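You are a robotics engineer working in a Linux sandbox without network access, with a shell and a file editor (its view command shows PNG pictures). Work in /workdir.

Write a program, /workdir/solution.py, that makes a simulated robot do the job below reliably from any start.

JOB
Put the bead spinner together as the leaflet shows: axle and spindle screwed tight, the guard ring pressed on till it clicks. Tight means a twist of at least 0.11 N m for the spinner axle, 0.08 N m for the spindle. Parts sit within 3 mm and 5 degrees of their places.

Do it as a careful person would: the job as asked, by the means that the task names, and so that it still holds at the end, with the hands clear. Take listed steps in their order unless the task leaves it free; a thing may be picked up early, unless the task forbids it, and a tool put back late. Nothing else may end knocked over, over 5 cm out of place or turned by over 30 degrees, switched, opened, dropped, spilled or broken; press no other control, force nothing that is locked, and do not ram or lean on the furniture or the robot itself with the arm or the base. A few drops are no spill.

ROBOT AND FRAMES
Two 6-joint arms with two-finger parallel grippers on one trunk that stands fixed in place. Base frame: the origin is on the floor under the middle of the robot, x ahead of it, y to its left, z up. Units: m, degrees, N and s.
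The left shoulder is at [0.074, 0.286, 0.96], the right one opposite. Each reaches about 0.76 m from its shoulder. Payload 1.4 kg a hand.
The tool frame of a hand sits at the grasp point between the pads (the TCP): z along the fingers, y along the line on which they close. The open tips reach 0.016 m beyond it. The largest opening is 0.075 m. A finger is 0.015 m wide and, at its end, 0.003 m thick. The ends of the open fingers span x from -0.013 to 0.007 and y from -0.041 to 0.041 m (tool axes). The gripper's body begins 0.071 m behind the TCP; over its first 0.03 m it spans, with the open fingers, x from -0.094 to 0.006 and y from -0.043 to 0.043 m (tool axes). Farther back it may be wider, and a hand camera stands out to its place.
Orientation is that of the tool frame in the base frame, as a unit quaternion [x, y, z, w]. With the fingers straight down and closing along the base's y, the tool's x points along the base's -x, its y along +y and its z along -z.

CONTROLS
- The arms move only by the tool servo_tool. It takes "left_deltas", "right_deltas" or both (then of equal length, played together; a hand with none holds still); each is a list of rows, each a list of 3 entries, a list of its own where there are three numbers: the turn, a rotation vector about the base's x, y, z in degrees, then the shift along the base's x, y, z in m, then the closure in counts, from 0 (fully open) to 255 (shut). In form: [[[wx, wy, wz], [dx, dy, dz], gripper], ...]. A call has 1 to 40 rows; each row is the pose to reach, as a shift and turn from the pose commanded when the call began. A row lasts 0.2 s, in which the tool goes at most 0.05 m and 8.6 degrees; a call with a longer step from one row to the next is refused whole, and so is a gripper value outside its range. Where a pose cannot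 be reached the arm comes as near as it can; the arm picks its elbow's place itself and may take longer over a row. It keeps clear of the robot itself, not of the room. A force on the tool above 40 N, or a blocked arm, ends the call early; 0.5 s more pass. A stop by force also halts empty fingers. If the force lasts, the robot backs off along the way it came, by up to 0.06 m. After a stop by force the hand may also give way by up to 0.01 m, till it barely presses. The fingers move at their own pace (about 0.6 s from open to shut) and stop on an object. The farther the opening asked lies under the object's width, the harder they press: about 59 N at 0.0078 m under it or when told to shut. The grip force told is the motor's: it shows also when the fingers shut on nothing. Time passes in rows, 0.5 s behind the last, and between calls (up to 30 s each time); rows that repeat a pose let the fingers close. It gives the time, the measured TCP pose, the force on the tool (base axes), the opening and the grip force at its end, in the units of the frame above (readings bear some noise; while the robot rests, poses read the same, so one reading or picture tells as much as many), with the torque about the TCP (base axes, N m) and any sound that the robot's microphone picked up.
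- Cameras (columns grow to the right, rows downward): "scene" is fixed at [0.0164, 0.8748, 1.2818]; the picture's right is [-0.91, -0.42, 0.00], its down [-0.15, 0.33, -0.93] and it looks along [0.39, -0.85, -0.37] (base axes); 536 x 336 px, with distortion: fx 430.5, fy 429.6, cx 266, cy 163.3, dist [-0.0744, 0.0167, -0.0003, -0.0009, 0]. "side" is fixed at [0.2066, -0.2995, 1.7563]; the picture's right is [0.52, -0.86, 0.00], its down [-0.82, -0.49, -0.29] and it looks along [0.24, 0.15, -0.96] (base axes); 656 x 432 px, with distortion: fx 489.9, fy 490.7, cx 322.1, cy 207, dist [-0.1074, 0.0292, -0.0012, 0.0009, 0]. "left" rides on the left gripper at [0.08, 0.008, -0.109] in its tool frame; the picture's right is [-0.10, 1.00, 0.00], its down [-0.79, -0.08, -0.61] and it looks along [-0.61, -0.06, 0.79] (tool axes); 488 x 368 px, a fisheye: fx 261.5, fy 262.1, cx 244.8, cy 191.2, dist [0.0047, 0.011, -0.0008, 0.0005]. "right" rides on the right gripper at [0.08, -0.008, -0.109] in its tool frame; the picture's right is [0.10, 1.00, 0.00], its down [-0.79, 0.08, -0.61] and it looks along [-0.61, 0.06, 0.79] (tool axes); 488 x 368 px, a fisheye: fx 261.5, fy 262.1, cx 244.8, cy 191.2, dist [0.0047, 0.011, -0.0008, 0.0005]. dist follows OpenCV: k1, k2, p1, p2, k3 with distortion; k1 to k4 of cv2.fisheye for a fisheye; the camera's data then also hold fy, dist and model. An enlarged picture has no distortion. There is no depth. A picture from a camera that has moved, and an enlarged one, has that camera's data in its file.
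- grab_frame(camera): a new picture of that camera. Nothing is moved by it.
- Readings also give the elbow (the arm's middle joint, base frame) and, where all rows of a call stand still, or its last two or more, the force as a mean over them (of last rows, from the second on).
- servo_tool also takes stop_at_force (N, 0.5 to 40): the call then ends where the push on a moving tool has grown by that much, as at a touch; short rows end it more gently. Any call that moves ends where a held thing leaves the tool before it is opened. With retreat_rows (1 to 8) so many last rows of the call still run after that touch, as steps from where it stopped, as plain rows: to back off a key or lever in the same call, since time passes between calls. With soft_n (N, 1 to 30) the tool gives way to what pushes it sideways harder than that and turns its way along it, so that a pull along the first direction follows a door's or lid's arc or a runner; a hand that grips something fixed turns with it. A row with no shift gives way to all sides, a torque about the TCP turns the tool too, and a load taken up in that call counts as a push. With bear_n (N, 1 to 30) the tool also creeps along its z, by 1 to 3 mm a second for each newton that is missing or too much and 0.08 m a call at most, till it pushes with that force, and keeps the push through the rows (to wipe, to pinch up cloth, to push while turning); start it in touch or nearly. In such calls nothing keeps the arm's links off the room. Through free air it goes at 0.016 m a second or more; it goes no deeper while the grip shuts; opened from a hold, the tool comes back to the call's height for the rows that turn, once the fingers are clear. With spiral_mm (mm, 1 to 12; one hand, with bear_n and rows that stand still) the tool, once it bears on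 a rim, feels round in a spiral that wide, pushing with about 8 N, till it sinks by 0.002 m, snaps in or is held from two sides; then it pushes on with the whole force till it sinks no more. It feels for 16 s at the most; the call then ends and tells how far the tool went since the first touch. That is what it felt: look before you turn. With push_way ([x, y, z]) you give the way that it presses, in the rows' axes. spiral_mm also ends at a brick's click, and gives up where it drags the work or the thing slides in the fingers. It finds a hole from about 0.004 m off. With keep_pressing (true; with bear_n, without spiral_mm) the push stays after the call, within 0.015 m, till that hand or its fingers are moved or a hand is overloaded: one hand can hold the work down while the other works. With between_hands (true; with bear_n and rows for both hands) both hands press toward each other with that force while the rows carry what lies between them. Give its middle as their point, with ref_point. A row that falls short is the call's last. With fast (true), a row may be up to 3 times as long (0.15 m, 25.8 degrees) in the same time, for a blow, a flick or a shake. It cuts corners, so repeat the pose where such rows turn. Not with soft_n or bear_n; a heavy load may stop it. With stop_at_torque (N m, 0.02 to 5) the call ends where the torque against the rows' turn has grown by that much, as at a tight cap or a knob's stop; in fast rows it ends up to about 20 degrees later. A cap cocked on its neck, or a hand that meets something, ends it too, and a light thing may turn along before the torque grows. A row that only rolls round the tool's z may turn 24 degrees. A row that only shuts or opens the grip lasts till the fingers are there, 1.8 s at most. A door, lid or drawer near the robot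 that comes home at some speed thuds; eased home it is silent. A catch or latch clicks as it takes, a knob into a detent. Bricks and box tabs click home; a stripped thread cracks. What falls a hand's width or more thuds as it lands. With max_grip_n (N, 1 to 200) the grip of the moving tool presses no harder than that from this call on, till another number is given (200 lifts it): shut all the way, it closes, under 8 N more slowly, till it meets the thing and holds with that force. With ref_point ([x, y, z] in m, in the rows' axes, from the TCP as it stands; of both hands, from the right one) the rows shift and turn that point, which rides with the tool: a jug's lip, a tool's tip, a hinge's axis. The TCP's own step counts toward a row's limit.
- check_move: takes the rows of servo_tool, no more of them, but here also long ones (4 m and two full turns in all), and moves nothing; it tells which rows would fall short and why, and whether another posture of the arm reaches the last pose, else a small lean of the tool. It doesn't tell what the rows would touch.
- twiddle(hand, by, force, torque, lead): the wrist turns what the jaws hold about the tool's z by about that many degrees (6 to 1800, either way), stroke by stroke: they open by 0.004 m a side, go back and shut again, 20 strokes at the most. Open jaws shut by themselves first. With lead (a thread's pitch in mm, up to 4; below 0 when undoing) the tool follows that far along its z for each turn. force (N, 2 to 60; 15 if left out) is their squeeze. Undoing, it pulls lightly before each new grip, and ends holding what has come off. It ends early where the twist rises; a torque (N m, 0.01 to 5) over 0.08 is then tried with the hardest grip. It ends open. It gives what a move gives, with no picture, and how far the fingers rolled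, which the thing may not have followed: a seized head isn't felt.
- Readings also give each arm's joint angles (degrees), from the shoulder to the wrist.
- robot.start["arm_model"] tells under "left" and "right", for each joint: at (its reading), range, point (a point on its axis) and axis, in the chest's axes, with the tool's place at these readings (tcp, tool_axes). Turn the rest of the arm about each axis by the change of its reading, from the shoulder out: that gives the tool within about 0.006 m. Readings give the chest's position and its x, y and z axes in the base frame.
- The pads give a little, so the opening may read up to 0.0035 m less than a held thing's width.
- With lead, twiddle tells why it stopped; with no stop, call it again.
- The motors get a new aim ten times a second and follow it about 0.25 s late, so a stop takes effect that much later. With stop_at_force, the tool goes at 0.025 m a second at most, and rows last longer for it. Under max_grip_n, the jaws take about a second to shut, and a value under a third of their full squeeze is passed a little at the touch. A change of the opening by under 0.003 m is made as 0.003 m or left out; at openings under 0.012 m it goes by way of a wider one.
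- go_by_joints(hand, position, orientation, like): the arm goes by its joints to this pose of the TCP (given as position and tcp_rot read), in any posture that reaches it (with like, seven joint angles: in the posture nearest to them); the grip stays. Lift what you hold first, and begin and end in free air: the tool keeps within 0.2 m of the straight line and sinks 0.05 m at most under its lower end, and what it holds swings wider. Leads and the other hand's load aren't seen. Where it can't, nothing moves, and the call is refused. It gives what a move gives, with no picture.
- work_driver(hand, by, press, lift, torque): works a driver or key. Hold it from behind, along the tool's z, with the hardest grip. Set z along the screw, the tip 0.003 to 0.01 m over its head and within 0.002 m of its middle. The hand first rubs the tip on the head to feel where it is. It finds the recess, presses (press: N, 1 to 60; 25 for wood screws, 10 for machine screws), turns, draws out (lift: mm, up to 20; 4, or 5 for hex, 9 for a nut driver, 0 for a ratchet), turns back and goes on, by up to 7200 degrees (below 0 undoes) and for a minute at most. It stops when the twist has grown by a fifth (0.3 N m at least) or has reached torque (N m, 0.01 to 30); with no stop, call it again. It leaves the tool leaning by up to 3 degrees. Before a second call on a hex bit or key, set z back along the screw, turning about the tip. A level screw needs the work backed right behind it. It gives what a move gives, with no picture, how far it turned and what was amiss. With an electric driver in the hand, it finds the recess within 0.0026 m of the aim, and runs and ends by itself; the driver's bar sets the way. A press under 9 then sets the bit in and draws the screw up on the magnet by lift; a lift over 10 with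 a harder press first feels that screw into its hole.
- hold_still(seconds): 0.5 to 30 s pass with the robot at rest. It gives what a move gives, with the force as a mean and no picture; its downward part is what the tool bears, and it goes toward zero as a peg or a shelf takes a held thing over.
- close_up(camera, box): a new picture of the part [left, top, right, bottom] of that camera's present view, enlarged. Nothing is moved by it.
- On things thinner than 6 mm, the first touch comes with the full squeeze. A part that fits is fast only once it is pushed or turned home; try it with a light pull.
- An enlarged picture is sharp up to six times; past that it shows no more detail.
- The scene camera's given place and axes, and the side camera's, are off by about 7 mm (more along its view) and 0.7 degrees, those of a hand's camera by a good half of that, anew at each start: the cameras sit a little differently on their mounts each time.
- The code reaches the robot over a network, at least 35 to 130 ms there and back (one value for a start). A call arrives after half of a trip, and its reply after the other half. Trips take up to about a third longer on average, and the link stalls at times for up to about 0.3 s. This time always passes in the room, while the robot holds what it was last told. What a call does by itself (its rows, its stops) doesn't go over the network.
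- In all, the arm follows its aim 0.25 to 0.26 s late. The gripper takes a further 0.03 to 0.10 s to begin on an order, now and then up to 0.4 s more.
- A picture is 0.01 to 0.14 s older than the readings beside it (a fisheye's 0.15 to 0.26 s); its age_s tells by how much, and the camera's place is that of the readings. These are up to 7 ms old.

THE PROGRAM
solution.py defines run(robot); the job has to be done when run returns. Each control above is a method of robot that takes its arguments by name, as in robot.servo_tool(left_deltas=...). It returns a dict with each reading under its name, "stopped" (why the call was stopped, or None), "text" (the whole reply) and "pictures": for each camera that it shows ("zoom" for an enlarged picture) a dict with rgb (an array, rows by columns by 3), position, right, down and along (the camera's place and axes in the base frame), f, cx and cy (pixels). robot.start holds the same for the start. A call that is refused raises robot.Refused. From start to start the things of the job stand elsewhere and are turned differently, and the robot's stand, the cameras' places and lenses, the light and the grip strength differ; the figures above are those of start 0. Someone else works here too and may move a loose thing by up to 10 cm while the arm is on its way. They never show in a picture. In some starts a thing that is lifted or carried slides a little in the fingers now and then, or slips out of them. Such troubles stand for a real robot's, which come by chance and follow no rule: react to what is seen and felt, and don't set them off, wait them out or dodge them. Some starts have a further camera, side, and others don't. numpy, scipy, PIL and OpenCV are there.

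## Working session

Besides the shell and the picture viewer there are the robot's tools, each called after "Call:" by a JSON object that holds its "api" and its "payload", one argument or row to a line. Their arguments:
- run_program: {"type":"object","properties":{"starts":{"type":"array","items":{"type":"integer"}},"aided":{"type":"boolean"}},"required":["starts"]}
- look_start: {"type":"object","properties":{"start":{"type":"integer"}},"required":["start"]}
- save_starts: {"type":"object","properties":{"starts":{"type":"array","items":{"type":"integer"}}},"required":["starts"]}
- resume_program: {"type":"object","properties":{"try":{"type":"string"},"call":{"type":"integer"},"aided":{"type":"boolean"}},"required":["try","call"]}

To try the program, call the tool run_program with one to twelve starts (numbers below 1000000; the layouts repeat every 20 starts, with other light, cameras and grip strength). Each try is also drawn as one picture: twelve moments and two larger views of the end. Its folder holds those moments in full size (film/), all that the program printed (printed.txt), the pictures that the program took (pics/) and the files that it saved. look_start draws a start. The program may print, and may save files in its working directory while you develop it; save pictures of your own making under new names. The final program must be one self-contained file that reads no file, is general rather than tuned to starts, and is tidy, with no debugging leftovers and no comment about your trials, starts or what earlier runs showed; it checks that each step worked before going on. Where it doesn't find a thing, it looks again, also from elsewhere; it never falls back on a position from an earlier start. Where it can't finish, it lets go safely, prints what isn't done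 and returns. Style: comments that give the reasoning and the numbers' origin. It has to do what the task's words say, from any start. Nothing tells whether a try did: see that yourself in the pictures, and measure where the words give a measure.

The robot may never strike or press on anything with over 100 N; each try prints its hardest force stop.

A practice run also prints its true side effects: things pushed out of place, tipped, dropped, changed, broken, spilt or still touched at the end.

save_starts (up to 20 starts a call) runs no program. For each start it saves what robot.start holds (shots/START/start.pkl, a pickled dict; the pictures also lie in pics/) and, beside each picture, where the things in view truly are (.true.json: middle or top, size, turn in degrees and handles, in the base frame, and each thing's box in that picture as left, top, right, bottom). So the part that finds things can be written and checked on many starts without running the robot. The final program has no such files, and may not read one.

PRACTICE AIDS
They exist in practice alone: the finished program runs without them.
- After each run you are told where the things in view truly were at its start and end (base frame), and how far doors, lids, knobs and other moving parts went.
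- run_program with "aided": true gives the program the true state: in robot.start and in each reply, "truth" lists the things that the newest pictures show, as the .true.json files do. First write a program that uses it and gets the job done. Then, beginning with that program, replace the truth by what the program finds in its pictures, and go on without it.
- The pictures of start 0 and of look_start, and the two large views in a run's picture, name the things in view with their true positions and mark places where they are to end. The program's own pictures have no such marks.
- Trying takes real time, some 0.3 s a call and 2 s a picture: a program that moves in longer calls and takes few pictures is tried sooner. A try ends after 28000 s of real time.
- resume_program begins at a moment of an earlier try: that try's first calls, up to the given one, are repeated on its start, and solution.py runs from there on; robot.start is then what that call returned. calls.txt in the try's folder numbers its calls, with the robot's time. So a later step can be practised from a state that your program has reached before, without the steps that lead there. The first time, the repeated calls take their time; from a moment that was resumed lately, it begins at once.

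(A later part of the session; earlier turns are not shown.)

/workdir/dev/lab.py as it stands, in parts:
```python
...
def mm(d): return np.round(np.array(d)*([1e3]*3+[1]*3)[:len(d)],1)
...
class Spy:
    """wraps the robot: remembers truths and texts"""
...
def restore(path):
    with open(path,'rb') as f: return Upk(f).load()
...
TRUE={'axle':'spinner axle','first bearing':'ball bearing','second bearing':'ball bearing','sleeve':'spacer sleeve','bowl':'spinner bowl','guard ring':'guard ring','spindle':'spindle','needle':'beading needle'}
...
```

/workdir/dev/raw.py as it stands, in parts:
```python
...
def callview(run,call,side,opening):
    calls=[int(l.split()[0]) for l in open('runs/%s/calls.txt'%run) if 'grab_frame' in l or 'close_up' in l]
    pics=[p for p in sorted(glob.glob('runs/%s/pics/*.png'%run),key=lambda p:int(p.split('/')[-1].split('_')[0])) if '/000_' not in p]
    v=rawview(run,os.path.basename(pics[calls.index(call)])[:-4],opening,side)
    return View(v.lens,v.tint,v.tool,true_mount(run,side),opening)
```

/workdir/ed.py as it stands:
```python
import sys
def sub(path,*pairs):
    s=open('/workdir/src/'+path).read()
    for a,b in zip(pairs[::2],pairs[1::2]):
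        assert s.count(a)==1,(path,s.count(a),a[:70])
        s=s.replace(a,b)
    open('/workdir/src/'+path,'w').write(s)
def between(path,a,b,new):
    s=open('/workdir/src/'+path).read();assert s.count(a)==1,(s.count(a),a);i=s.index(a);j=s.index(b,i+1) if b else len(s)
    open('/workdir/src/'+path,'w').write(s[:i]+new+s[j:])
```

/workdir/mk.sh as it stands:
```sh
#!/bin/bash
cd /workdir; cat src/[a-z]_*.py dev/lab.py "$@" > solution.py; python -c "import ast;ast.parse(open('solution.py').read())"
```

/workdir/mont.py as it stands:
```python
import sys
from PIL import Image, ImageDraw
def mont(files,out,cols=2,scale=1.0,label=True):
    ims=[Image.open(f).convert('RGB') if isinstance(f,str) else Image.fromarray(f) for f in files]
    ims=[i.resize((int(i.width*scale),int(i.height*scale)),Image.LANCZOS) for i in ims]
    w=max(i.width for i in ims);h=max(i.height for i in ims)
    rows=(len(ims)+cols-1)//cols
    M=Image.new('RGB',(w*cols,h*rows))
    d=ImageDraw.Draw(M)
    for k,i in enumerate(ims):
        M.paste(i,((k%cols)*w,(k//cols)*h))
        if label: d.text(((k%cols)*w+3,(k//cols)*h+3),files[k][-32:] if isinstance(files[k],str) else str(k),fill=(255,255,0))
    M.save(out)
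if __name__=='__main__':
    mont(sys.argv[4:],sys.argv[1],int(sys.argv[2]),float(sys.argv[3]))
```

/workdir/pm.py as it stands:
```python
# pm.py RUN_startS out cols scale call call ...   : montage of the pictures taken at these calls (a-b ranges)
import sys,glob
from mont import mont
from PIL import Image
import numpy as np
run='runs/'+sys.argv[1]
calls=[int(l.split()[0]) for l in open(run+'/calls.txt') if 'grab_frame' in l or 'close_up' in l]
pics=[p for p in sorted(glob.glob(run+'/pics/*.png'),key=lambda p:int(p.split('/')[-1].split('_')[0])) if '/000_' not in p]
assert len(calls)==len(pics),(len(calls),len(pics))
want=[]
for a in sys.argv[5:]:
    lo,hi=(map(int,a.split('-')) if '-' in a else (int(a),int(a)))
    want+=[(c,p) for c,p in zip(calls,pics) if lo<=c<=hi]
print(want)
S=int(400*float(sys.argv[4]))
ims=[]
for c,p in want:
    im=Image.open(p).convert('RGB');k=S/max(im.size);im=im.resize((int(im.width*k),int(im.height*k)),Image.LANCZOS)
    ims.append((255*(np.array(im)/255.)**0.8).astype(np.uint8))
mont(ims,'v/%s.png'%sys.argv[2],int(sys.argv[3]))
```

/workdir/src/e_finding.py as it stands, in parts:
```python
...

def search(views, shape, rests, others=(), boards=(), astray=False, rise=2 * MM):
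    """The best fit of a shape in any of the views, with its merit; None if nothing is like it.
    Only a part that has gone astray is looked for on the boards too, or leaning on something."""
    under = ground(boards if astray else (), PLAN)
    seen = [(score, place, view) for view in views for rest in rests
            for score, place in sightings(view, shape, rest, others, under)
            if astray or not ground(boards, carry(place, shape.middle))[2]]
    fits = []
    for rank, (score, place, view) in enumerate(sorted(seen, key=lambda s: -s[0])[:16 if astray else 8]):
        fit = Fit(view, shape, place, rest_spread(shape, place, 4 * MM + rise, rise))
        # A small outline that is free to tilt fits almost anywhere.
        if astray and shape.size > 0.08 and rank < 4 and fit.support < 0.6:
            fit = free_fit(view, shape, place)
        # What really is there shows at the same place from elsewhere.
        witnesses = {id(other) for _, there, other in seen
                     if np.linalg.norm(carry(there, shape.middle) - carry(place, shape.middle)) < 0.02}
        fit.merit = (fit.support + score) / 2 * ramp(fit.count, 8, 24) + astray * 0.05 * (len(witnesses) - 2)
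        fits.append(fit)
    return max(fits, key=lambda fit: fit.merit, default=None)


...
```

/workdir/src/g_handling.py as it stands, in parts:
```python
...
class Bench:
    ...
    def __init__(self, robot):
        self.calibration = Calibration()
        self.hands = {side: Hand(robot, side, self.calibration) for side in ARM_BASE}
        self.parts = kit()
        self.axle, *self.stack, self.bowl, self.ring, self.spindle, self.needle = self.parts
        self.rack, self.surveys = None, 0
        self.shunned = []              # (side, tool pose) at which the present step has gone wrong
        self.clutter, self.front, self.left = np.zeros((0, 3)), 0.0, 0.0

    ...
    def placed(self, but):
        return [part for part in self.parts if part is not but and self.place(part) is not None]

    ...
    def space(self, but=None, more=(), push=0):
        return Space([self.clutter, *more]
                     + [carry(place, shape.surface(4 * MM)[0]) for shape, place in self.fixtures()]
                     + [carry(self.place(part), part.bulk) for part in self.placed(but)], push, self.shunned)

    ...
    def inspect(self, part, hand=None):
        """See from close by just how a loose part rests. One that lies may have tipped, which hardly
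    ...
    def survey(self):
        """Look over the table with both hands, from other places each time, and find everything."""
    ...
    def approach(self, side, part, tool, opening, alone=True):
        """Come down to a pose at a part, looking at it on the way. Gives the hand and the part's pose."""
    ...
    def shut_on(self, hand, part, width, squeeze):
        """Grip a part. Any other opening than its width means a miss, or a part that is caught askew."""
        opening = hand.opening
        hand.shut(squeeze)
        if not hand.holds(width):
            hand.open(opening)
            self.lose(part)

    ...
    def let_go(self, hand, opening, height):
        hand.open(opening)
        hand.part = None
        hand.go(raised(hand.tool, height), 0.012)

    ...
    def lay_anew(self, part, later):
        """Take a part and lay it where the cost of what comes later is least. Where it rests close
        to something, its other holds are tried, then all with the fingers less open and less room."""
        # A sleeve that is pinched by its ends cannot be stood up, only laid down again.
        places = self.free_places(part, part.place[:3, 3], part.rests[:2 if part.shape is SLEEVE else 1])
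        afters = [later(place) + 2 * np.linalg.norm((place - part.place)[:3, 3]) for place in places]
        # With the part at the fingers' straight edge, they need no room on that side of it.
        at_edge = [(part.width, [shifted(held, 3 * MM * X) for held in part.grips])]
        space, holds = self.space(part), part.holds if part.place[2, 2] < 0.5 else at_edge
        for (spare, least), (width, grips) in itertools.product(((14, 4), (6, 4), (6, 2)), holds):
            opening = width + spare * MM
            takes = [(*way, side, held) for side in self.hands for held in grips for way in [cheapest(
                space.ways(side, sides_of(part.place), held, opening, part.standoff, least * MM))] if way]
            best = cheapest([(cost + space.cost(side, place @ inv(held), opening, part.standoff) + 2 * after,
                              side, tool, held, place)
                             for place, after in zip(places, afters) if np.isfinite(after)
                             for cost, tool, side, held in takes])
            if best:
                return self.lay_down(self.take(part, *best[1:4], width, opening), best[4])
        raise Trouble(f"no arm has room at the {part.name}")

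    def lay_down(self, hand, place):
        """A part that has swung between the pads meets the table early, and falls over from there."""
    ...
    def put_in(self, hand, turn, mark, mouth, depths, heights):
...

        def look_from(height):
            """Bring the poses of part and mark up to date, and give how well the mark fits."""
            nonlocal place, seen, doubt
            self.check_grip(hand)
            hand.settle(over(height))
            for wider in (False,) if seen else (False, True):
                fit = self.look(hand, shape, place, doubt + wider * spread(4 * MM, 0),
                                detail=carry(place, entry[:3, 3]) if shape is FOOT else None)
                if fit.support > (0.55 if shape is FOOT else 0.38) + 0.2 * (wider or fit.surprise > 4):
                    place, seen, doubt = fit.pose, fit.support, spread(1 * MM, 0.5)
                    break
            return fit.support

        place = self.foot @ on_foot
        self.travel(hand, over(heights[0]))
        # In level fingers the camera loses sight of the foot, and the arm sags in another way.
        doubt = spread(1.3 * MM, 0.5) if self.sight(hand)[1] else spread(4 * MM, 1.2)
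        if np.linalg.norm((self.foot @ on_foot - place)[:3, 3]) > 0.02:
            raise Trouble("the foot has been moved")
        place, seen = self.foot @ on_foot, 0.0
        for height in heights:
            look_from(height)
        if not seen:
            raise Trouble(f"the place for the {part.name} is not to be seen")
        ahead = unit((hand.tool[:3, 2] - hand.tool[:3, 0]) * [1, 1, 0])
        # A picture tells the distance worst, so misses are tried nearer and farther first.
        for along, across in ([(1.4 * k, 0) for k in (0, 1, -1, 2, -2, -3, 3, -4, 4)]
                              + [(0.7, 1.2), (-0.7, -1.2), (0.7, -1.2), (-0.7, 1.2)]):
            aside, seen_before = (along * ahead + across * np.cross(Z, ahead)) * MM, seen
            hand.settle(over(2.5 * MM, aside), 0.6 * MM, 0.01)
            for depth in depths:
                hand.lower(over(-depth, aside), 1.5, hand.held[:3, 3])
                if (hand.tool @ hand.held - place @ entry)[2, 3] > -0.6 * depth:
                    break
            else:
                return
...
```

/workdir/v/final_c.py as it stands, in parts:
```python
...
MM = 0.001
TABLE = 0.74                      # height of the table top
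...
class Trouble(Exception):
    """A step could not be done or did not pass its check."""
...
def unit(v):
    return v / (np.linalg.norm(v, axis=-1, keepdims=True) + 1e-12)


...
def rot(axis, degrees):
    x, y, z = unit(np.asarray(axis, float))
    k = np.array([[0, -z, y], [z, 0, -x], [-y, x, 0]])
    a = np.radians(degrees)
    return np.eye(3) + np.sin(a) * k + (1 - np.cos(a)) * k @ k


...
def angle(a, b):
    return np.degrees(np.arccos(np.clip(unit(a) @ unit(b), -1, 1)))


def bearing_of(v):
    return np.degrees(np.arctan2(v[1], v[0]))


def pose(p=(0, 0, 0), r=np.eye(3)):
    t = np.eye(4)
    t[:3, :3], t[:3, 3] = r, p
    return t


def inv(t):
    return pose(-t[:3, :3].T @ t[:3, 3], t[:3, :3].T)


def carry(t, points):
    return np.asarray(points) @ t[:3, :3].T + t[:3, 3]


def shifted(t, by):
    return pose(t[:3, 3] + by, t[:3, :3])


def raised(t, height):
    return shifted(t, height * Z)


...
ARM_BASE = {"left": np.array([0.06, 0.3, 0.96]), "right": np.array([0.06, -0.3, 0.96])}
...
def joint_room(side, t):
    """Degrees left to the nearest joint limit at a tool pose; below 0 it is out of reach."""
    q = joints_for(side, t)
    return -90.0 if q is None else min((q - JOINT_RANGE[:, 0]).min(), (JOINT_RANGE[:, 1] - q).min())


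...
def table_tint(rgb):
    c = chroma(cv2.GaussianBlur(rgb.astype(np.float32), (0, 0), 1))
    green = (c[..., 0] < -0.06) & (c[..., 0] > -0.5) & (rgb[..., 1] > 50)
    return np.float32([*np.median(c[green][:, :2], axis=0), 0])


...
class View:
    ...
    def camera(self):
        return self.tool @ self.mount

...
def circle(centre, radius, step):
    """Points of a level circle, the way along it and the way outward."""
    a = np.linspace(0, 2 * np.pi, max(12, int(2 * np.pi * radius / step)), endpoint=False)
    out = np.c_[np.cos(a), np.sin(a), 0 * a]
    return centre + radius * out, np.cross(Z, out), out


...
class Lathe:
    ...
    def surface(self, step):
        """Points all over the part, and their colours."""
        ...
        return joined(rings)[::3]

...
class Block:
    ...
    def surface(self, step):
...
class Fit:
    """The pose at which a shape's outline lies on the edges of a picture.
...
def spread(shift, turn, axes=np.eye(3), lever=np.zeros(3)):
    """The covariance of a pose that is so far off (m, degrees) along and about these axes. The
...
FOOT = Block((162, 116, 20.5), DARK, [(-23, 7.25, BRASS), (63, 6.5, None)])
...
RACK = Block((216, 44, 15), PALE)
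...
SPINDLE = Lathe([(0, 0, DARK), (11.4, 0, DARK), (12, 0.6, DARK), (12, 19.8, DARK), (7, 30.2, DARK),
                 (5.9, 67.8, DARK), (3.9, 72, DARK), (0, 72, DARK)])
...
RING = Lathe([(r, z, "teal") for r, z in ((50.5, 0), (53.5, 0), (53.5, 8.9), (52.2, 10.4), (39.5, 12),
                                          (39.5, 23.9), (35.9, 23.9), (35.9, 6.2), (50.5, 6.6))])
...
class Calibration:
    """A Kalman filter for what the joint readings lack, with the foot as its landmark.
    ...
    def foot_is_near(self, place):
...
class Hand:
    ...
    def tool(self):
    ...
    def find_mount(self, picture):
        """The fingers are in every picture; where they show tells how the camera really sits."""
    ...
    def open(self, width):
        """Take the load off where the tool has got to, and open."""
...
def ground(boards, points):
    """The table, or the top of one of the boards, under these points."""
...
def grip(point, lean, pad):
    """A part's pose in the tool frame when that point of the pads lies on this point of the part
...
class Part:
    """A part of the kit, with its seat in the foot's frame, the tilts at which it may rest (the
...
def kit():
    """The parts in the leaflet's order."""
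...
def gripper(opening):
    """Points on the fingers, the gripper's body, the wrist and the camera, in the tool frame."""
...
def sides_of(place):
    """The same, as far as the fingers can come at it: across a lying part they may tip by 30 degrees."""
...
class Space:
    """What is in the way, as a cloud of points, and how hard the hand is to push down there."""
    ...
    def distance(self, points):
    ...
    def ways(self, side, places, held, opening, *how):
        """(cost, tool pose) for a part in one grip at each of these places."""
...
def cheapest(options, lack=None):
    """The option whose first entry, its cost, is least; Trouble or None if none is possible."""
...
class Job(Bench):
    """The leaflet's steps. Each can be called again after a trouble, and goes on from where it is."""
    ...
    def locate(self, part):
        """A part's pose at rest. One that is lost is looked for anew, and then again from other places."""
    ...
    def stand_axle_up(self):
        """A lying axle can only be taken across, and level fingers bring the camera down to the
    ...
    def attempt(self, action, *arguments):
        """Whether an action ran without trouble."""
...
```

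```bash
cd /workdir; python - <<'EOF'
exec(open('/workdir/ed.py').read())
sub('e_finding.py','''def search(views, shape, rests,''','''def far_fit(fit):
    """A better fit than this one, if there is one. An outline that began at the wrong distance is of
    the wrong size, and gets stuck with one side on its edge; so it is begun nearer and farther too."""
    view, shape = fit.view, fit.shape
    for _ in range(2):
        if fit.support < 0.75:
            ray = unit(carry(fit.pose, shape.middle) - view.camera[:3, 3])
            rough = [Fit(view, shape, shifted(fit.pose, off * MM * ray), spread(8 * MM, 1.5), fit.covers)
                     for off in (0, -12, 12)]
            best = max((Fit(view, shape, one.pose, spread(2 * MM, 1), fit.covers) for one in rough),
                       key=lambda one: one.support)
            fit = best if best.support > fit.support + 0.05 else fit
    return fit


def search(views, shape, rests,''')
sub('g_handling.py','''        def look_from(height):
            """Bring the poses of part and mark up to date, and give how well the mark fits."""''','''        def look_from(height, thorough=False):
            """Bring the poses of part and mark up to date, and give how well the mark fits."""''',
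'''                                detail=carry(place, entry[:3, 3]) if shape is FOOT else None)
''','''                                detail=carry(place, entry[:3, 3]) if shape is FOOT else None)
                fit = far_fit(fit) if thorough else fit
''',
'''        for height in heights:
            look_from(height)
        if not seen:
''','''        for height in heights:
            # From higher up only a sliver of the ring shows, which fits at any distance. And a spindle
            # that passes beside its stud sinks just as well as one that is on it.
            thorough = shape is RING and height == heights[-1]
            if look_from(height, thorough) < 0.55 and thorough:
                seen = 0.0
        if not seen:
''')
EOF
cat > dev/t72.py <<'EOF'
exec(open('/workdir/dev/raw.py').read())
import time
v=callview('069_start339',351,'left',0.0115)
cov=[(SPINDLE,Fit(v,SPINDLE,v.tool@kit()[6].grips[1],spread(3*MM,3)).pose)]
for g in ((551,-82,810),(578,-94,807),(556,-80,806),(566,-87,812),(545,-78,816),(553,-88,808),(560,-80,803)):
    t=time.time();f=Fit(v,RING,pose(np.array(g)*MM,rot(X,-3)@rot(Y,-2)),spread(1*MM,0.5),cov);h=far_fit(f);print(g,round(f.support,2),round(h.support,2),mm(h.pose[:3,3]),round(h.surprise,1),round(time.time()-t,1))
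EOF
cat > dev/t74.py <<'EOF'
exec(open('/workdir/dev/raw.py').read())
import time
d=restore('st_340.pkl');foot=pose([0.55,-0.082,0.74],rot(Z,-90))
b=Job.__new__(Job);b.calibration=Calibration();b.calibration.foot_is_near(foot);b.hands={s:type('H',(),dict(part=None))() for s in ARM_BASE}
b.parts=kit();b.axle,*b.stack,b.bowl,b.ring,b.spindle,b.needle=b.parts;b.surveys=2;b.shunned=[]
for p,q in zip(b.parts,d['place']): p.place=q
b.rack,b.clutter,b.front,b.left=d['rack'],d['clutter'],d['front'],d['left']
print(mm(b.axle.place[:3,3]),bearing_of(b.axle.place[:3,2]),angle(b.axle.place[:3,2],Z))
b.take=lambda part,side,tool,*a:print('TAKE',part.name,side,angle(tool[:3,2],-Z),bearing_of(tool[:3,1]),a[1:]);b.lay_down=lambda h,p:print('LAY',mm(p[:3,3]))
np_=b.needle.place
for place in (b.axle.place,pose([0.599,-0.278,0],rot(Z,bearing_of(b.axle.place[:3,2])))@b.axle.rests[0]):
  for needle in (np_,None):
    b.needle.place=needle;b.axle.place=place;t=time.time()
    try: b.lay_anew(b.axle,lambda p:0)
    except Trouble as e: print(e)
    print(needle is not None,time.time()-t)
EOF
(python dev/t72.py > v/t72.txt 2>&1 & python dev/t74.py > v/t74.txt 2>&1; wait); cat v/t72.txt v/t74.txt
```

```text
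(551, -82, 810) 0.32 0.82 [564.1 -88.  811.5] 0.0 1.2
(578, -94, 807) 0.45 0.82 [564.1 -88.  811.5] 0.1 1.1
(556, -80, 806) 0.23 0.38 [557.8 -87.3 797.7] 0.8 2.5
(566, -87, 812) 0.82 0.82 [564.4 -88.1 811.5] 2.9 0.1
(545, -78, 816) 0.28 0.82 [563.9 -87.9 811.5] 2.4 1.0
(553, -88, 808) 0.16 0.82 [564.1 -88.1 811.5] 0.1 1.0
(560, -80, 803) 0.25 0.39 [562.9 -90.1 796.2] 0.4 1.8
[ 619.8 -262.4  753.1] -136.03774186185774 90.61921405130799
no arm has room at the axle
True 0.6254231929779053
TAKE axle right 20.009191009251012 43.96225813814226 (0.012, 0.018000000000000002)
LAY [ 476.8 -314.7  757.1]
False 1.471663475036621
no arm has room at the axle
True 0.9367761611938477
no arm has room at the axle
False 0.609217643737793
```

```bash
cd /workdir; cat >> dev/t74.py <<'EOF'
print('---')
b.axle.place=pose([0.599,-0.278,0],rot(Z,-134))@b.axle.rests[1];b.needle.place=None
from scipy.spatial import cKDTree as T
clouds=dict(clutter=b.clutter,rack=carry(b.rack,RACK.surface(4*MM)[0]))
for width,grips in b.axle.holds:
    rows=[]
    for gi,held in enumerate(grips):
        for k,pl in enumerate(sides_of(b.axle.place)):
            tool=pl@inv(held);room=min(joint_room('right',tool),joint_room('right',raised(tool,0.055))+3)
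            if room>2:
                pts=gripper(round(width+6*MM,3));P=carry(tool,pts)
                g={n:round(T(c).query(P)[0].min()*1e3,1) for n,c in clouds.items()};g['table']=round((P[:,2]-TABLE+3*MM*(pts[:,2]>0.008)).min()*1e3,1)
                rows.append((min(g.values()),gi,k*10-30,round(angle(tool[:3,2],-Z)),round(room),g))
    print(width,len(grips),len(rows));[print('  ',r) for r in sorted(rows,key=lambda r:-r[0])[:4]]
im=np.zeros((500,500,3),np.uint8)
def dr(P,c):
    for p in P: cv2.circle(im,(int(250-(p[1]+0.278)*2000),int(250-(p[0]-0.599)*2000)),2,c,-1)
dr(b.clutter,(120,120,120));dr(clouds['rack'],(200,160,80));dr(carry(b.axle.place,b.axle.bulk),(255,255,0));dr(carry(np_,b.needle.bulk),(200,0,255))
cv2.imwrite('v/a.png',im[...,::-1])
EOF
python dev/t74.py | sed -n '/---/,$p' | sed 's/np.float64//g'
```

```text
---
0.026000000000000002 18 19
   ((1.1), 1, 10, 41, 66, {'clutter': (17.3), 'rack': (1.1), 'table': (5.3)})
   ((1.1), 3, 0, 30, 43, {'clutter': (3.1), 'rack': (1.1), 'table': (9.0)})
   ((1.1), 5, 30, 36, 65, {'clutter': (15.5), 'rack': (1.1), 'table': (1.2)})
   ((1.1), 7, 10, 14, 16, {'clutter': (1.2), 'rack': (1.1), 'table': (7.6)})
0.0077 9 15
   ((1.5), 1, -10, 41, 50, {'clutter': (12.4), 'rack': (1.5), 'table': (6.8)})
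   ((1.4), 3, -10, 31, 31, {'clutter': (8.8), 'rack': (1.4), 'table': (7.4)})
   ((1.3), 1, 30, 48, 64, {'clutter': (44.4), 'rack': (1.3), 'table': (4.4)})
   ((1.2), 5, 20, 28, 64, {'clutter': (21.9), 'rack': (1.2), 'table': (6.8)})
0.012 2 2
   ((2.0), 1, 20, 20, 16, {'clutter': (3.2), 'rack': (2.0), 'table': (20.3)})
   ((1.9), 1, 30, 30, 41, {'clutter': (9.6), 'rack': (1.9), 'table': (18.6)})
```

View /workdir/v/a.png

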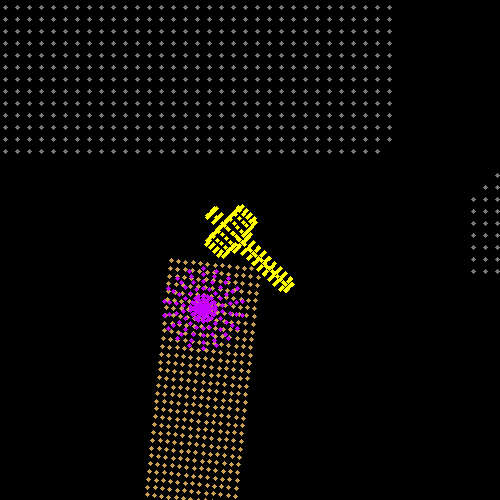

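```bash
cd /workdir; python - <<'EOF'
exec(open('/workdir/ed.py').read())
sub('g_handling.py','''        self.rack, self.surveys = None, 0
''','''        self.rack, self.rack_drawn, self.surveys = None, False, 0
''',
'''        raise Trouble(f"no arm has room at the {part.name}")

''','''        if not self.draw_rack_from(part):
            raise Trouble(f"no arm has room at the {part.name}")
        self.inspect(part)

    def draw_rack_from(self, part):
        """Slide the rack, with what stands in it, away from a part that has fallen against it; gives
        whether it did. It goes once, by 0.03 m, since nothing may end over 0.05 m out of place."""
        if self.rack is None or self.rack_drawn:
            return False
        riders = [one for one in self.placed(None) if not one.mounted and one.place[2, 2] > 0.9
                  and ground([(RACK, self.rack)], one.place[:3, 3])[2]]
        load = np.vstack([carry(self.rack, RACK.surface(4 * MM)[0])] + [carry(one.place, one.bulk) for one in riders])
        beside = Space([carry(part.place, part.bulk)], 0, [])
        if part in riders or beside.distance(load) > 0.02:
            return False
        rack = Part("rack", RACK, (0, 0, 0), [], 44,
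                    [grip((x, 0, 11), lean, (0, 0, 11)) for x in range(-90, 60, 20) for lean in (0, 15, 30)])
        rack.place, opening, space = self.rack, rack.width + 22 * MM, self.space()
        rest = Space([self.clutter, carry(self.foot, FOOT.surface(4 * MM)[0])]
                     + [carry(self.place(one), one.bulk) for one in self.placed(None) if one not in riders], 0, [])
        shifts = [(beside.distance(load + shift), shift) for heading in range(0, 360, 30)
                  for shift in [0.03 * rot(Z, heading) @ X] if rest.distance(load + shift) > 8 * MM]
        best = cheapest([(cost + rest.cost(side, shifted(tool, shift), opening, rack.standoff) - 200 * gap,
                          side, tool, shift)
                         for side in self.hands for held in rack.grips
                         for cost, tool in space.ways(side, [rack.place], held, opening, rack.standoff)
                         if np.isfinite(cost) for gap, shift in shifts])
        if not best:
            return False
        _, side, tool, shift = best
        hand, _ = self.approach(side, rack, tool, opening)
        self.shut_on(hand, rack, rack.width, 30)
        self.rack, self.rack_drawn = shifted(self.rack, shift), True
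        for one in riders:
            one.place = shifted(one.place, shift)
        hand.go(shifted(hand.meant, shift), 4 * MM)
        self.let_go(hand, opening, rack.standoff)
        return True

''')
EOF
sed -i '/^print(.---.)/,$d' dev/t74.py; python - <<'EOF'
s=open('/workdir/dev/t74.py').read()
s=s[:s.index('for place in (b.axle')]+'''
b.rack_drawn=False
class H:
    meant=np.eye(4)
    def go(s,t,st): print('GO',mm(t[:3,3]))
def ap(side,part,tool,op): print('APPROACH',side,mm(tool[:3,3]),angle(tool[:3,2],-Z),op);return H(),None
b.approach=ap;b.shut_on=lambda *a:0;b.let_go=lambda *a:0;b.inspect=lambda p:print('inspect')
b.axle.place=pose([0.599,-0.278,0],rot(Z,-134))@b.axle.rests[1]
for k in range(2):
    t=time.time();b.lay_anew(b.axle,lambda p:0);print(time.time()-t)
'''
open('/workdir/dev/t75.py','w').write(s)
EOF
python dev/t75.py; sed -n 26,36p runs/069_start340/calls.txt | tr '\n' ';'
cat > dev/z12.py <<'EOF'

TRUE['rack']='peg block'
def run(robot):
    r=Spy(robot,33)
    s=dict(r.hold_still(seconds=0.5))
    s['pictures']={k:r.grab_frame(camera=k)['pictures'][k] for k in ('left','right')}
    r.start=s
    job=Job(r)
    for side,hand in job.hands.items():
        rgb=cv2.imread('/workdir/runs/069_start340/pics/000_%s.png'%side)[...,::-1]
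        hand.tint=table_tint(np.ascontiguousarray(rgb)); hand.mount_support=0.0
        hand.find_mount(s['pictures'][side])
    job.calibration.foot_is_near(pose([0.55,-0.082,0.74],rot(Z,-90)))
    job.surveys=1
    job.survey()
    job.axle.astray=True
    job.axle.place=pose([0.599,-0.278,0],rot(Z,-134))@job.axle.rests[1]
    for k in range(2):
        if job.attempt(lambda:(job.locate(job.axle),job.stand_axle_up())): break
        job.attempt(job.recover,True)
    for hand in job.hands.values(): job.attempt(job.park,hand)
EOF
./mk.sh dev/z12.py
```

```text
[ 619.8 -262.4  753.1] -136.03774186185774 90.61921405130799
APPROACH right [ 451.4 -246.1  767. ] 15.000000000298046 0.066
GO [-26.  15.   0.]
inspect
1.056239366531372
26 65.3 s close_up;27 67.5 s servo_tool;28 69.5 s servo_tool;29 71.3 s servo_tool;30 73.0 s servo_tool;31 74.8 s servo_tool;32 79.7 s servo_tool;33 84.5 s servo_tool;34 84.6 s grab_frame;35 88.2 s servo_tool;36 88.4 s grab_frame;Traceback (most recent call last):
  File "/workdir/dev/t75.py", line 20, in <module>
    t=time.time();b.lay_anew(b.axle,lambda p:0);print(time.time()-t)
                  ~~~~~~~~~~^^^^^^^^^^^^^^^^^^^
  File "/workdir/src/g_handling.py", line 381, in lay_anew
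    raise Trouble(f"no arm has room at the {part.name}")
Trouble: no arm has room at the axle
```

```bash
cd /workdir; python - <<'EOF'
s=open('/workdir/dev/t75.py').read()
s=s[:s.index('for k in range(2):')]+'''
rack0=b.rack;riders=[b.needle,*b.stack];p0=[p.place for p in riders]
for D in (0.03,0.04):
  for h in range(90,300,30):
    sh=D*rot(Z,h)@X;b.rack=shifted(rack0,sh)
    for p,q in zip(riders,p0): p.place=shifted(q,sh)
    out=[]
    for nn in (1,0):
        if not nn: b.needle.place=None
        sp=b.space(b.axle)
        out.append([round(float(min([c for held in grips for c,_ in sp.ways('right',sides_of(b.axle.place),held,w+spare*MM,0.055,least*MM)])),1) for spare,least in ((14,4),(6,4),(6,2)) for w,grips in b.axle.holds])
    print(D,h,out)
'''
open('/workdir/dev/t76.py','w').write(s)
EOF
python dev/t76.py
```

```text
[ 619.8 -262.4  753.1] -136.03774186185774 90.61921405130799
0.03 90 [[inf, 0.9, inf, inf, 0.6, inf, 1.8, 0.6, inf], [inf, 0.6, 0.7, inf, 0.6, 0.5, 1.6, 0.6, 0.5]]
0.03 120 [[inf, 0.6, inf, inf, 0.6, inf, 1.8, 0.6, 2.5], [1.1, 0.6, 0.7, 0.6, 0.6, 0.5, 0.6, 0.6, 0.5]]
0.03 150 [[inf, 0.9, inf, inf, 0.8, inf, 1.8, 0.8, inf], [0.8, 0.6, 0.7, 0.6, 0.6, 0.5, 0.6, 0.6, 0.5]]
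0.03 180 [[inf, 0.9, inf, inf, 0.8, inf, 1.8, 0.8, 2.0], [0.8, 0.6, 0.7, 0.6, 0.6, 0.5, 0.6, 0.6, 0.5]]
0.03 210 [[inf, inf, inf, inf, inf, inf, inf, 1.7, inf], [0.8, 0.9, 0.7, 0.6, 0.6, 0.5, 0.6, 0.6, 0.5]]
0.03 240 [[inf, inf, inf, inf, inf, inf, inf, inf, inf], [inf, inf, 0.7, inf, inf, 0.5, 1.6, inf, 0.5]]
0.03 270 [[inf, inf, inf, inf, inf, inf, inf, inf, inf], [inf, inf, inf, inf, inf, inf, 1.6, inf, inf]]
0.04 90 [[inf, 0.6, inf, inf, 0.6, inf, 1.8, 0.6, inf], [0.8, 0.6, 0.7, 0.6, 0.6, 0.5, 0.6, 0.6, 0.5]]
0.04 120 [[1.0, 0.6, inf, 0.6, 0.6, inf, 0.6, 0.6, inf], [0.8, 0.6, 0.7, 0.6, 0.6, 0.5, 0.6, 0.6, 0.5]]
0.04 150 [[0.9, 0.6, inf, 0.6, 0.6, inf, 0.6, 0.6, inf], [0.8, 0.6, 0.7, 0.6, 0.6, 0.5, 0.6, 0.6, 0.5]]
0.04 180 [[inf, 0.9, inf, inf, 0.8, inf, 1.8, 0.8, 2.0], [0.8, 0.6, 0.7, 0.6, 0.6, 0.5, 0.6, 0.6, 0.5]]
0.04 210 [[inf, inf, inf, inf, inf, inf, inf, 1.7, inf], [0.8, 0.6, 0.7, 0.6, 0.6, 0.5, 0.6, 0.6, 0.5]]
0.04 240 [[inf, inf, inf, inf, inf, inf, inf, inf, inf], [0.8, inf, 0.7, 0.6, inf, 0.5, 0.6, 1.6, 0.5]]
0.04 270 [[inf, inf, inf, inf, inf, inf, 2.2, inf, inf], [0.8, inf, inf, 0.7, inf, 1.2, 0.7, inf, 1.2]]
```

```bash
cd /workdir; python - <<'EOF'
exec(open('/workdir/ed.py').read())
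sub('g_handling.py','It goes once, by 0.03 m,','It goes once, by 0.04 m,',
'''        beside = Space([carry(part.place, part.bulk)], 0, [])
        if part in riders or beside.distance(load) > 0.02:''','''        beside = cKDTree(carry(part.place, part.bulk))
        if part in riders or beside.query(load)[0].min() > 0.02:''',
'''[(beside.distance(load + shift), shift) for''','''[(beside.query(load + shift)[0].min(), shift) for''',
'[0.03 * rot(Z, heading) @ X]','[0.04 * rot(Z, heading) @ X]')
EOF
python dev/t75.py 2>&1 | tail; ./mk.sh dev/z12.py
```

```text
[ 619.8 -262.4  753.1] -136.03774186185774 90.61921405130799
APPROACH right [ 451.4 -246.1  767. ] 15.000000000298046 0.066
GO [-34.6  20.    0. ]
inspect
0.9680542945861816
TAKE axle right 30.00000000008705 136.00000000011107 (0.026000000000000002, 0.032)
LAY [ 492.7 -306.9  757.1]
1.3606486320495605
```

Call:
{"api": "resume_program", "payload": {
  "try": "069_start340",
  "call": 33,
  "aided": true
}}

```text
start 340: the program ran to its end; ended at 225 s after 51 calls; force stops 0; side effects: none; picture: runs/070_start340/film.png
truly, at the start (base frame, m): spinner foot middle [0.55, -0.082, 0.75], turned -90.0 degrees; ball bearing middle [0.482, -0.247, 0.768], turned 85.0 degrees; ball bearing middle [0.398, -0.24, 0.768], turned 85.0 degrees; spacer sleeve middle [0.44, -0.244, 0.773], turned 85.0 degrees; spinner bowl middle [0.546, 0.103, 0.77], turned 86.0 degrees; beading needle middle [0.569, -0.257, 0.796], turned 105.0 degrees; spinner axle middle [0.556, -0.364, 0.753], turned 120.0 degrees; guard ring middle [0.397, 0.102, 0.752], turned 81.0 degrees; spindle middle [0.393, -0.148, 0.75], turned 144.0 degrees; peg block middle [0.488, -0.248, 0.755], turned -95.0 degrees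; brake cheek middle [0.458, -0.465, 0.774], turned -93.0 degrees; plain cheek middle [0.528, -0.465, 0.771], turned -86.0 degrees; brake cheek middle [0.458, -0.545, 0.774], turned -87.0 degrees; coil bridge middle [0.603, -0.425, 0.779], turned 3.0 degrees; plain cheek middle [0.528, -0.545, 0.771], turned -94.0 degrees; coil bridge middle [0.603, -0.535, 0.779], turned -3.0 degrees
truly, at the end (base frame, m): spinner foot middle [0.55, -0.082, 0.75], turned -90.0 degrees; ball bearing middle [0.482, -0.244, 0.768], turned 83.0 degrees; ball bearing middle [0.398, -0.235, 0.768], turned 83.0 degrees; spacer sleeve middle [0.44, -0.24, 0.773], turned 83.0 degrees; spinner bowl middle [0.546, 0.103, 0.77], turned 86.0 degrees; beading needle middle [0.568, -0.256, 0.796], turned 97.0 degrees; spinner axle middle [0.589, -0.284, 0.75], turned -65.0 degrees; guard ring middle [0.397, 0.102, 0.752], turned 81.0 degrees; spindle middle [0.393, -0.148, 0.75], turned 144.0 degrees; brake cheek middle [0.458, -0.465, 0.774], turned -93.0 degrees; brake cheek middle [0.458, -0.545, 0.774], turned -87.0 degrees; plain cheek middle [0.528, -0.465, 0.771], turned -86.0 degrees; plain cheek middle [0.528, -0.545, 0.771], turned -94.0 degrees; seed bead dish middle [0.433, -0.67, 0.753], turned 90.0 degrees; peg block middle [0.487, -0.245, 0.755], turned -97.0 degrees; coil bridge middle [0.603, -0.425, 0.779], turned 3.0 degrees
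Trouble: the axle is not where it should be
Trouble: the axle is not where it should be
```

```bash
cd /workdir; cat src/[a-z]_*.py > solution.py; cut -c1-330 runs/070_start340/log.txt | tail -n +9; cat ov.sh; ls runs/070_start340/*.jpg | wc -l; python pm.py 070_start340 a 6 0.65 46-90 2>&1 | tail -1 | sed 's#runs/070_start340/pics/##g' | cut -c1-600
```

```text
  55  143.1   o006 l sight 0.91/169 s0.9 [-0.6 -2.6  0.2  0.2  0.1 -0.1]
  57  146.5   o007 l sight 0.94/121 s1.3 [ 1.1 -0.9 -0.7  0.3 -0.2  0.4]
  59  149.0   o008 l sight 0.86/86 s0.9 [ 0.1  0.5 -0.1 -0.1  0.1 -0.1]
  62  157.3   o009 r sight 0.88/157 s1.5 [ 0.4  1.4 -0.  -0.2 -0.1 -0.1]
  64  160.9   o010 r sight 0.87/142 s0.8 [ 0.1 -0.3 -0.1  0.1 -0.1  0.1]
  66  163.3   o011 r sight 0.71/125 s1.3 [ 0.7  1.  -0.9  0.1  0.1  0.2]
  66  163.3 FOUND foot [559.4 -82.5] -90 rack [ 497.5 -246.2] axle (618, -294, 749, -156, 105) earing (408, -234, 771, 0, 0) sleeve (450, -239, 775, 0, 0) earing (492, -245, 771, 0, 0) bowl (556, 103, 769, 0, 0) d ring (405, 103, 752, 0, 0) pindle (401, -149, 749, 84, 96) needle (583, -255, 771, 0, 0)
  68  193.4 INSPECTED axle [ 618.7 -289.8  750.1] -157 104 T:r axle [0.609, -0.292] y19 t105 z0.73
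  73  206.9   o012 r AXLE 0.86/155 s0.9 [ 2.1 -2.7  2.2 -0.   0.1 -0.9]
  76  210.1   o013 r AXLE 0.80/201 s0.9 [-1.1 -1.6  0.5  0.2 -0.4 -0.4]
  80  215.6 MISS right [-3.5 -3.  -4.5]
  80  215.6 AT axle right hd 27 lean 48 room 50 miss [-3.5 -3.  -4.5]
  81  217.8 shut right 0.0045
  82  219.4 TROUBLE the axle is not where it should be [('<lambda>', 2397), ('stand_axle_up', 2003), ('fetch', 1700), ('lay_ready', 1696), ('lay_anew', 1737), ('take', 1640), ('shut_on', 1635), ('lose', 1627)]
#!/bin/bash
# ov.sh run out cols scale idx...
cd /workdir; d=$(ls -d runs/$1* | head -1); o=$2; c=$3; s=$4; shift 4
python mont.py v/$o.png $c $s $(for i in "$@"; do printf "$d/o%03d.jpg " $i; done) >/dev/null
14
AssertionError: (29, 18)
```

```bash
cd /workdir; cut -c1-330 runs/070_start340/log.txt | head -9; python - <<'EOF'
import glob
from mont import mont
from PIL import Image
import numpy as np
p=[q for q in sorted(glob.glob('runs/070_start340/pics/*.png'),key=lambda p:int(p.split('/')[-1].split('_')[0])) if 'zoom' in q]
print(p)
ims=[np.array(Image.open(q).convert('RGB')) for q in p[:2]+['runs/070_start340/o012.jpg','runs/070_start340/o013.jpg']]
mont(ims,'v/a.png',4)
EOF
grep -A22 -E "^--- (77|78|79|80|81) " runs/070_start340/replies.txt | grep -E "^---|right_position|right_wrist_force|right_gripper_w|stopp" | cut -c1-200
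```

```text
  38   88.7   o000 l sight 0.86/136 s1.7 [ 7.7 -1.7  0.3  0.1  0.5 -0.6]
  40   92.4   o001 l sight 0.97/148 s0.5 [-0.1  0.2  0.1 -0.   0.  -0.2]
  42   94.8   o002 l sight 0.75/106 s1.6 [-0.1 -0.9 -0.7 -0.2  0.1 -0.3]
  45  104.7   o003 r sight 0.81/79 s1.2 [ 2.7  3.5  0.2 -0.1  0.   0.6]
  47  108.1   o004 r sight 0.88/161 s1.4 [-0.7 -0.8 -0.1  0.2 -0.1 -0.1]
  49  110.5   o005 r sight 0.71/166 s1.0 [ 0.7  0.6 -0.4  0.1  0.1  0.5]
  49  110.5 FOUND foot [558.9 -81.4] -90 rack [ 494.5 -247.6] axle (608, -280, 750, -128, 104) earing (404, -238, 772, 0, 0) sleeve (445, -241, 776, 0, 0) earing (488, -246, 772, 0, 0) bowl (556, 104, 769, 0, 0) d ring (405, 104, 752, 0, 0) pindle (399, -149, 749, 85, 96) needle (578, -252, 772, 0, 0)
  51  131.4 TROUBLE the axle is not where it should be [('<lambda>', 2397), ('locate', 1920), ('new', 2324), ('inspect', 1535), ('lose', 1627)]
  55  143.1   o006 l sight 0.91/169 s0.9 [-0.6 -2.6  0.2  0.2  0.1 -0.1]
['runs/070_start340/pics/067_zoom.png', 'runs/070_start340/pics/088_zoom.png', 'runs/070_start340/pics/094_zoom.png', 'runs/070_start340/pics/097_zoom.png']
--- 77 servo_tool {'right_deltas': (7, array([ 0.3, -0.3, -0.3]), array([ -1.9,  -1. , -20.4]), 146)}
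right_position: [0.6257, -0.2895, 0.7642]
right_wrist_force: [-2.0, 0.5, 1.4]
right_gripper_width: 0.0319
--- 78 servo_tool {'right_deltas': (2, array([-0.2,  0.7, -0.1]), array([-3. , -0.6, -4.5]), 146)}
right_position: [0.626, -0.2895, 0.7638]
right_wrist_force: [0.6, -0.5, 2.5]
right_gripper_width: 0.0319
--- 79 servo_tool {'right_deltas': (2, array([-0.2,  0.7, -0.1]), array([-3.2, -0.7, -4.1]), 146)}
right_position: [0.6259, -0.2902, 0.7637]
right_wrist_force: [5.6, -0.9, 0.6]
right_gripper_width: 0.0321
--- 80 servo_tool {'right_deltas': (2, array([-0.2,  0.7, -0.1]), array([-3.6, -0.2, -4.5]), 146)}
right_position: [0.6247, -0.2875, 0.7615]
right_wrist_force: [1.9, 0.7, 2.3]
right_gripper_width: 0.0321
--- 81 servo_tool {'right_deltas': (3, array([-0.1, -0.4,  0.2]), array([1.2, 0.8, 3.7]), 255), 'max_grip_n': 30}
right_position: [0.6263, -0.287, 0.7637]
right_wrist_force: [3.2, -0.7, 2.2]
right_gripper_width: 0.0045
```

View /workdir/v/a.png

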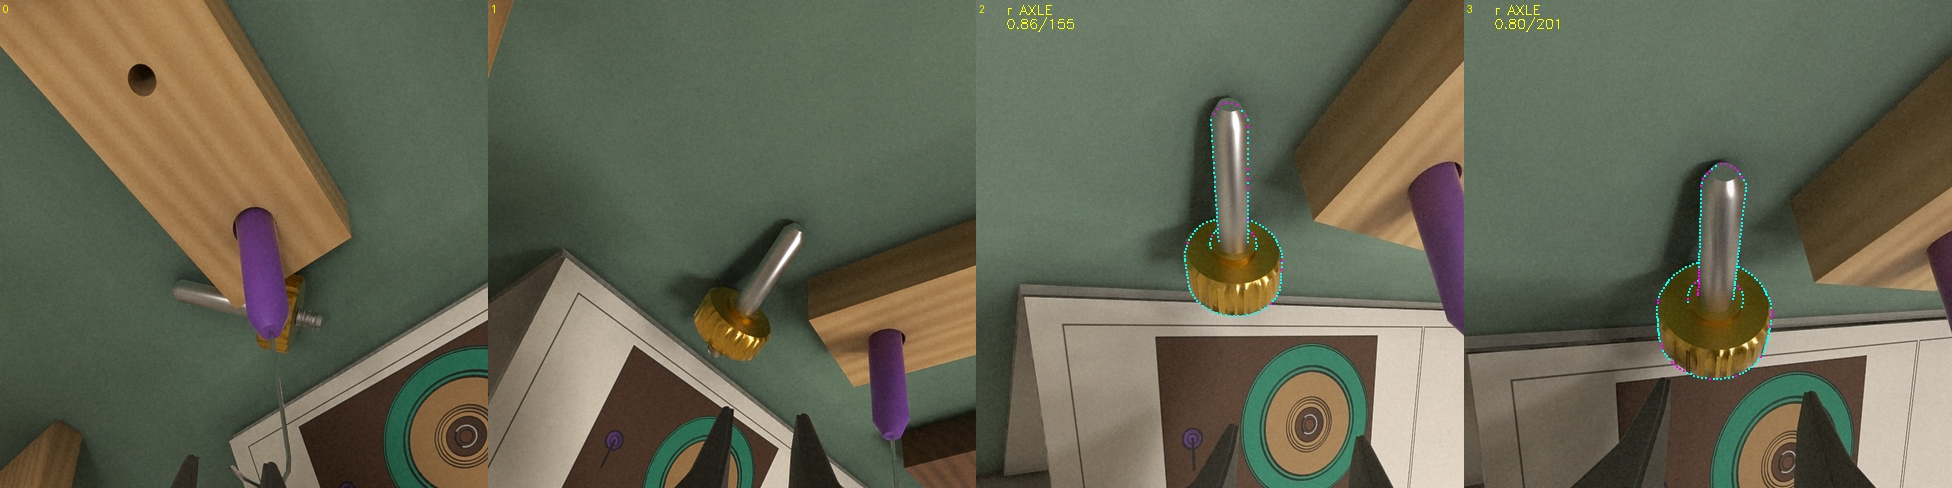

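```bash
cd /workdir && cat src/[a-z]_*.py > solution.py && awk 'length>120' solution.py | head && python -c "import ast;ast.parse(open('solution.py').read());print('ok')" && wc -l solution.py && diff v/final_c.py solution.py; python -m pyflakes solution.py 2>/dev/null | head
```

```text
ok
2253 solution.py
1054a1055,1069
> def far_fit(fit):
>     """A better fit than this one, if there is one. An outline that began at the wrong distance is of
>     the wrong size, and gets stuck with one side on its edge; so it is begun nearer and farther too."""
>     view, shape = fit.view, fit.shape
>     for _ in range(2):
>         if fit.support < 0.75:
>             ray = unit(carry(fit.pose, shape.middle) - view.camera[:3, 3])
>             rough = [Fit(view, shape, shifted(fit.pose, off * MM * ray), spread(8 * MM, 1.5), fit.covers)
>                      for off in (0, -12, 12)]
>             best = max((Fit(view, shape, one.pose, spread(2 * MM, 1), fit.covers) for one in rough),
>                        key=lambda one: one.support)
>             fit = best if best.support > fit.support + 0.05 else fit
>     return fit
> 
> 
1356c1371
<         self.rack, self.surveys = None, 0
---
>         self.rack, self.rack_drawn, self.surveys = None, False, 0
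1723c1738,1775
<         raise Trouble(f"no arm has room at the {part.name}")
---
>         if not self.draw_rack_from(part):
>             raise Trouble(f"no arm has room at the {part.name}")
>         self.inspect(part)
> 
>     def draw_rack_from(self, part):
>         """Slide the rack, with what stands in it, away from a part that has fallen against it; gives
>         whether it did. It goes once, by 0.04 m, since nothing may end over 0.05 m out of place."""
>         if self.rack is None or self.rack_drawn:
>             return False
>         riders = [one for one in self.placed(None) if not one.mounted and one.place[2, 2] > 0.9
>                   and ground([(RACK, self.rack)], one.place[:3, 3])[2]]
>         load = np.vstack([carry(self.rack, RACK.surface(4 * MM)[0])] + [carry(one.place, one.bulk) for one in riders])
>         beside = cKDTree(carry(part.place, part.bulk))
>         if part in riders or beside.query(load)[0].min() > 0.02:
>             return False
>         rack = Part("rack", RACK, (0, 0, 0), [], 44,
>                     [grip((x, 0, 11), lean, (0, 0, 11)) for x in range(-90, 60, 20) for lean in (0, 15, 30)])
>         rack.place, opening, space = self.rack, rack.width + 22 * MM, self.space()
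>         rest = Space([self.clutter, carry(self.foot, FOOT.surface(4 * MM)[0])]
>                      + [carry(self.place(one), one.bulk) for one in self.placed(None) if one not in riders], 0, [])
>         shifts = [(beside.query(load + shift)[0].min(), shift) for heading in range(0, 360, 30)
>                   for shift in [0.04 * rot(Z, heading) @ X] if rest.distance(load + shift) > 8 * MM]
>         best = cheapest([(cost + rest.cost(side, shifted(tool, shift), opening, rack.standoff) - 200 * gap,
>                           side, tool, shift)
>                          for side in self.hands for held in rack.grips
>                          for cost, tool in space.ways(side, [rack.place], held, opening, rack.standoff)
>                          if np.isfinite(cost) for gap, shift in shifts])
>         if not best:
>             return False
>         _, side, tool, shift = best
>         hand, _ = self.approach(side, rack, tool, opening)
>         self.shut_on(hand, rack, rack.width, 30)
>         self.rack, self.rack_drawn = shifted(self.rack, shift), True
>         for one in riders:
>             one.place = shifted(one.place, shift)
>         hand.go(shifted(hand.meant, shift), 4 * MM)
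>         self.let_go(hand, opening, rack.standoff)
>         return True
1771c1823
<         def look_from(height):
---
>         def look_from(height, thorough=False):
1778a1831
>                 fit = far_fit(fit) if thorough else fit
1792c1845,1849
<             look_from(height)
---
>             # From higher up only a sliver of the ring shows, which fits at any distance. And a spindle
>             # that passes beside its stud sinks just as well as one that is on it.
>             thorough = shape is RING and height == heights[-1]
>             if look_from(height, thorough) < 0.55 and thorough:
>                 seen = 0.0
```

```bash
cd /workdir && cp solution.py v/final_d.py && rm -rf src_old11 && cp -r src src_old11
```

```text
(no output)
```

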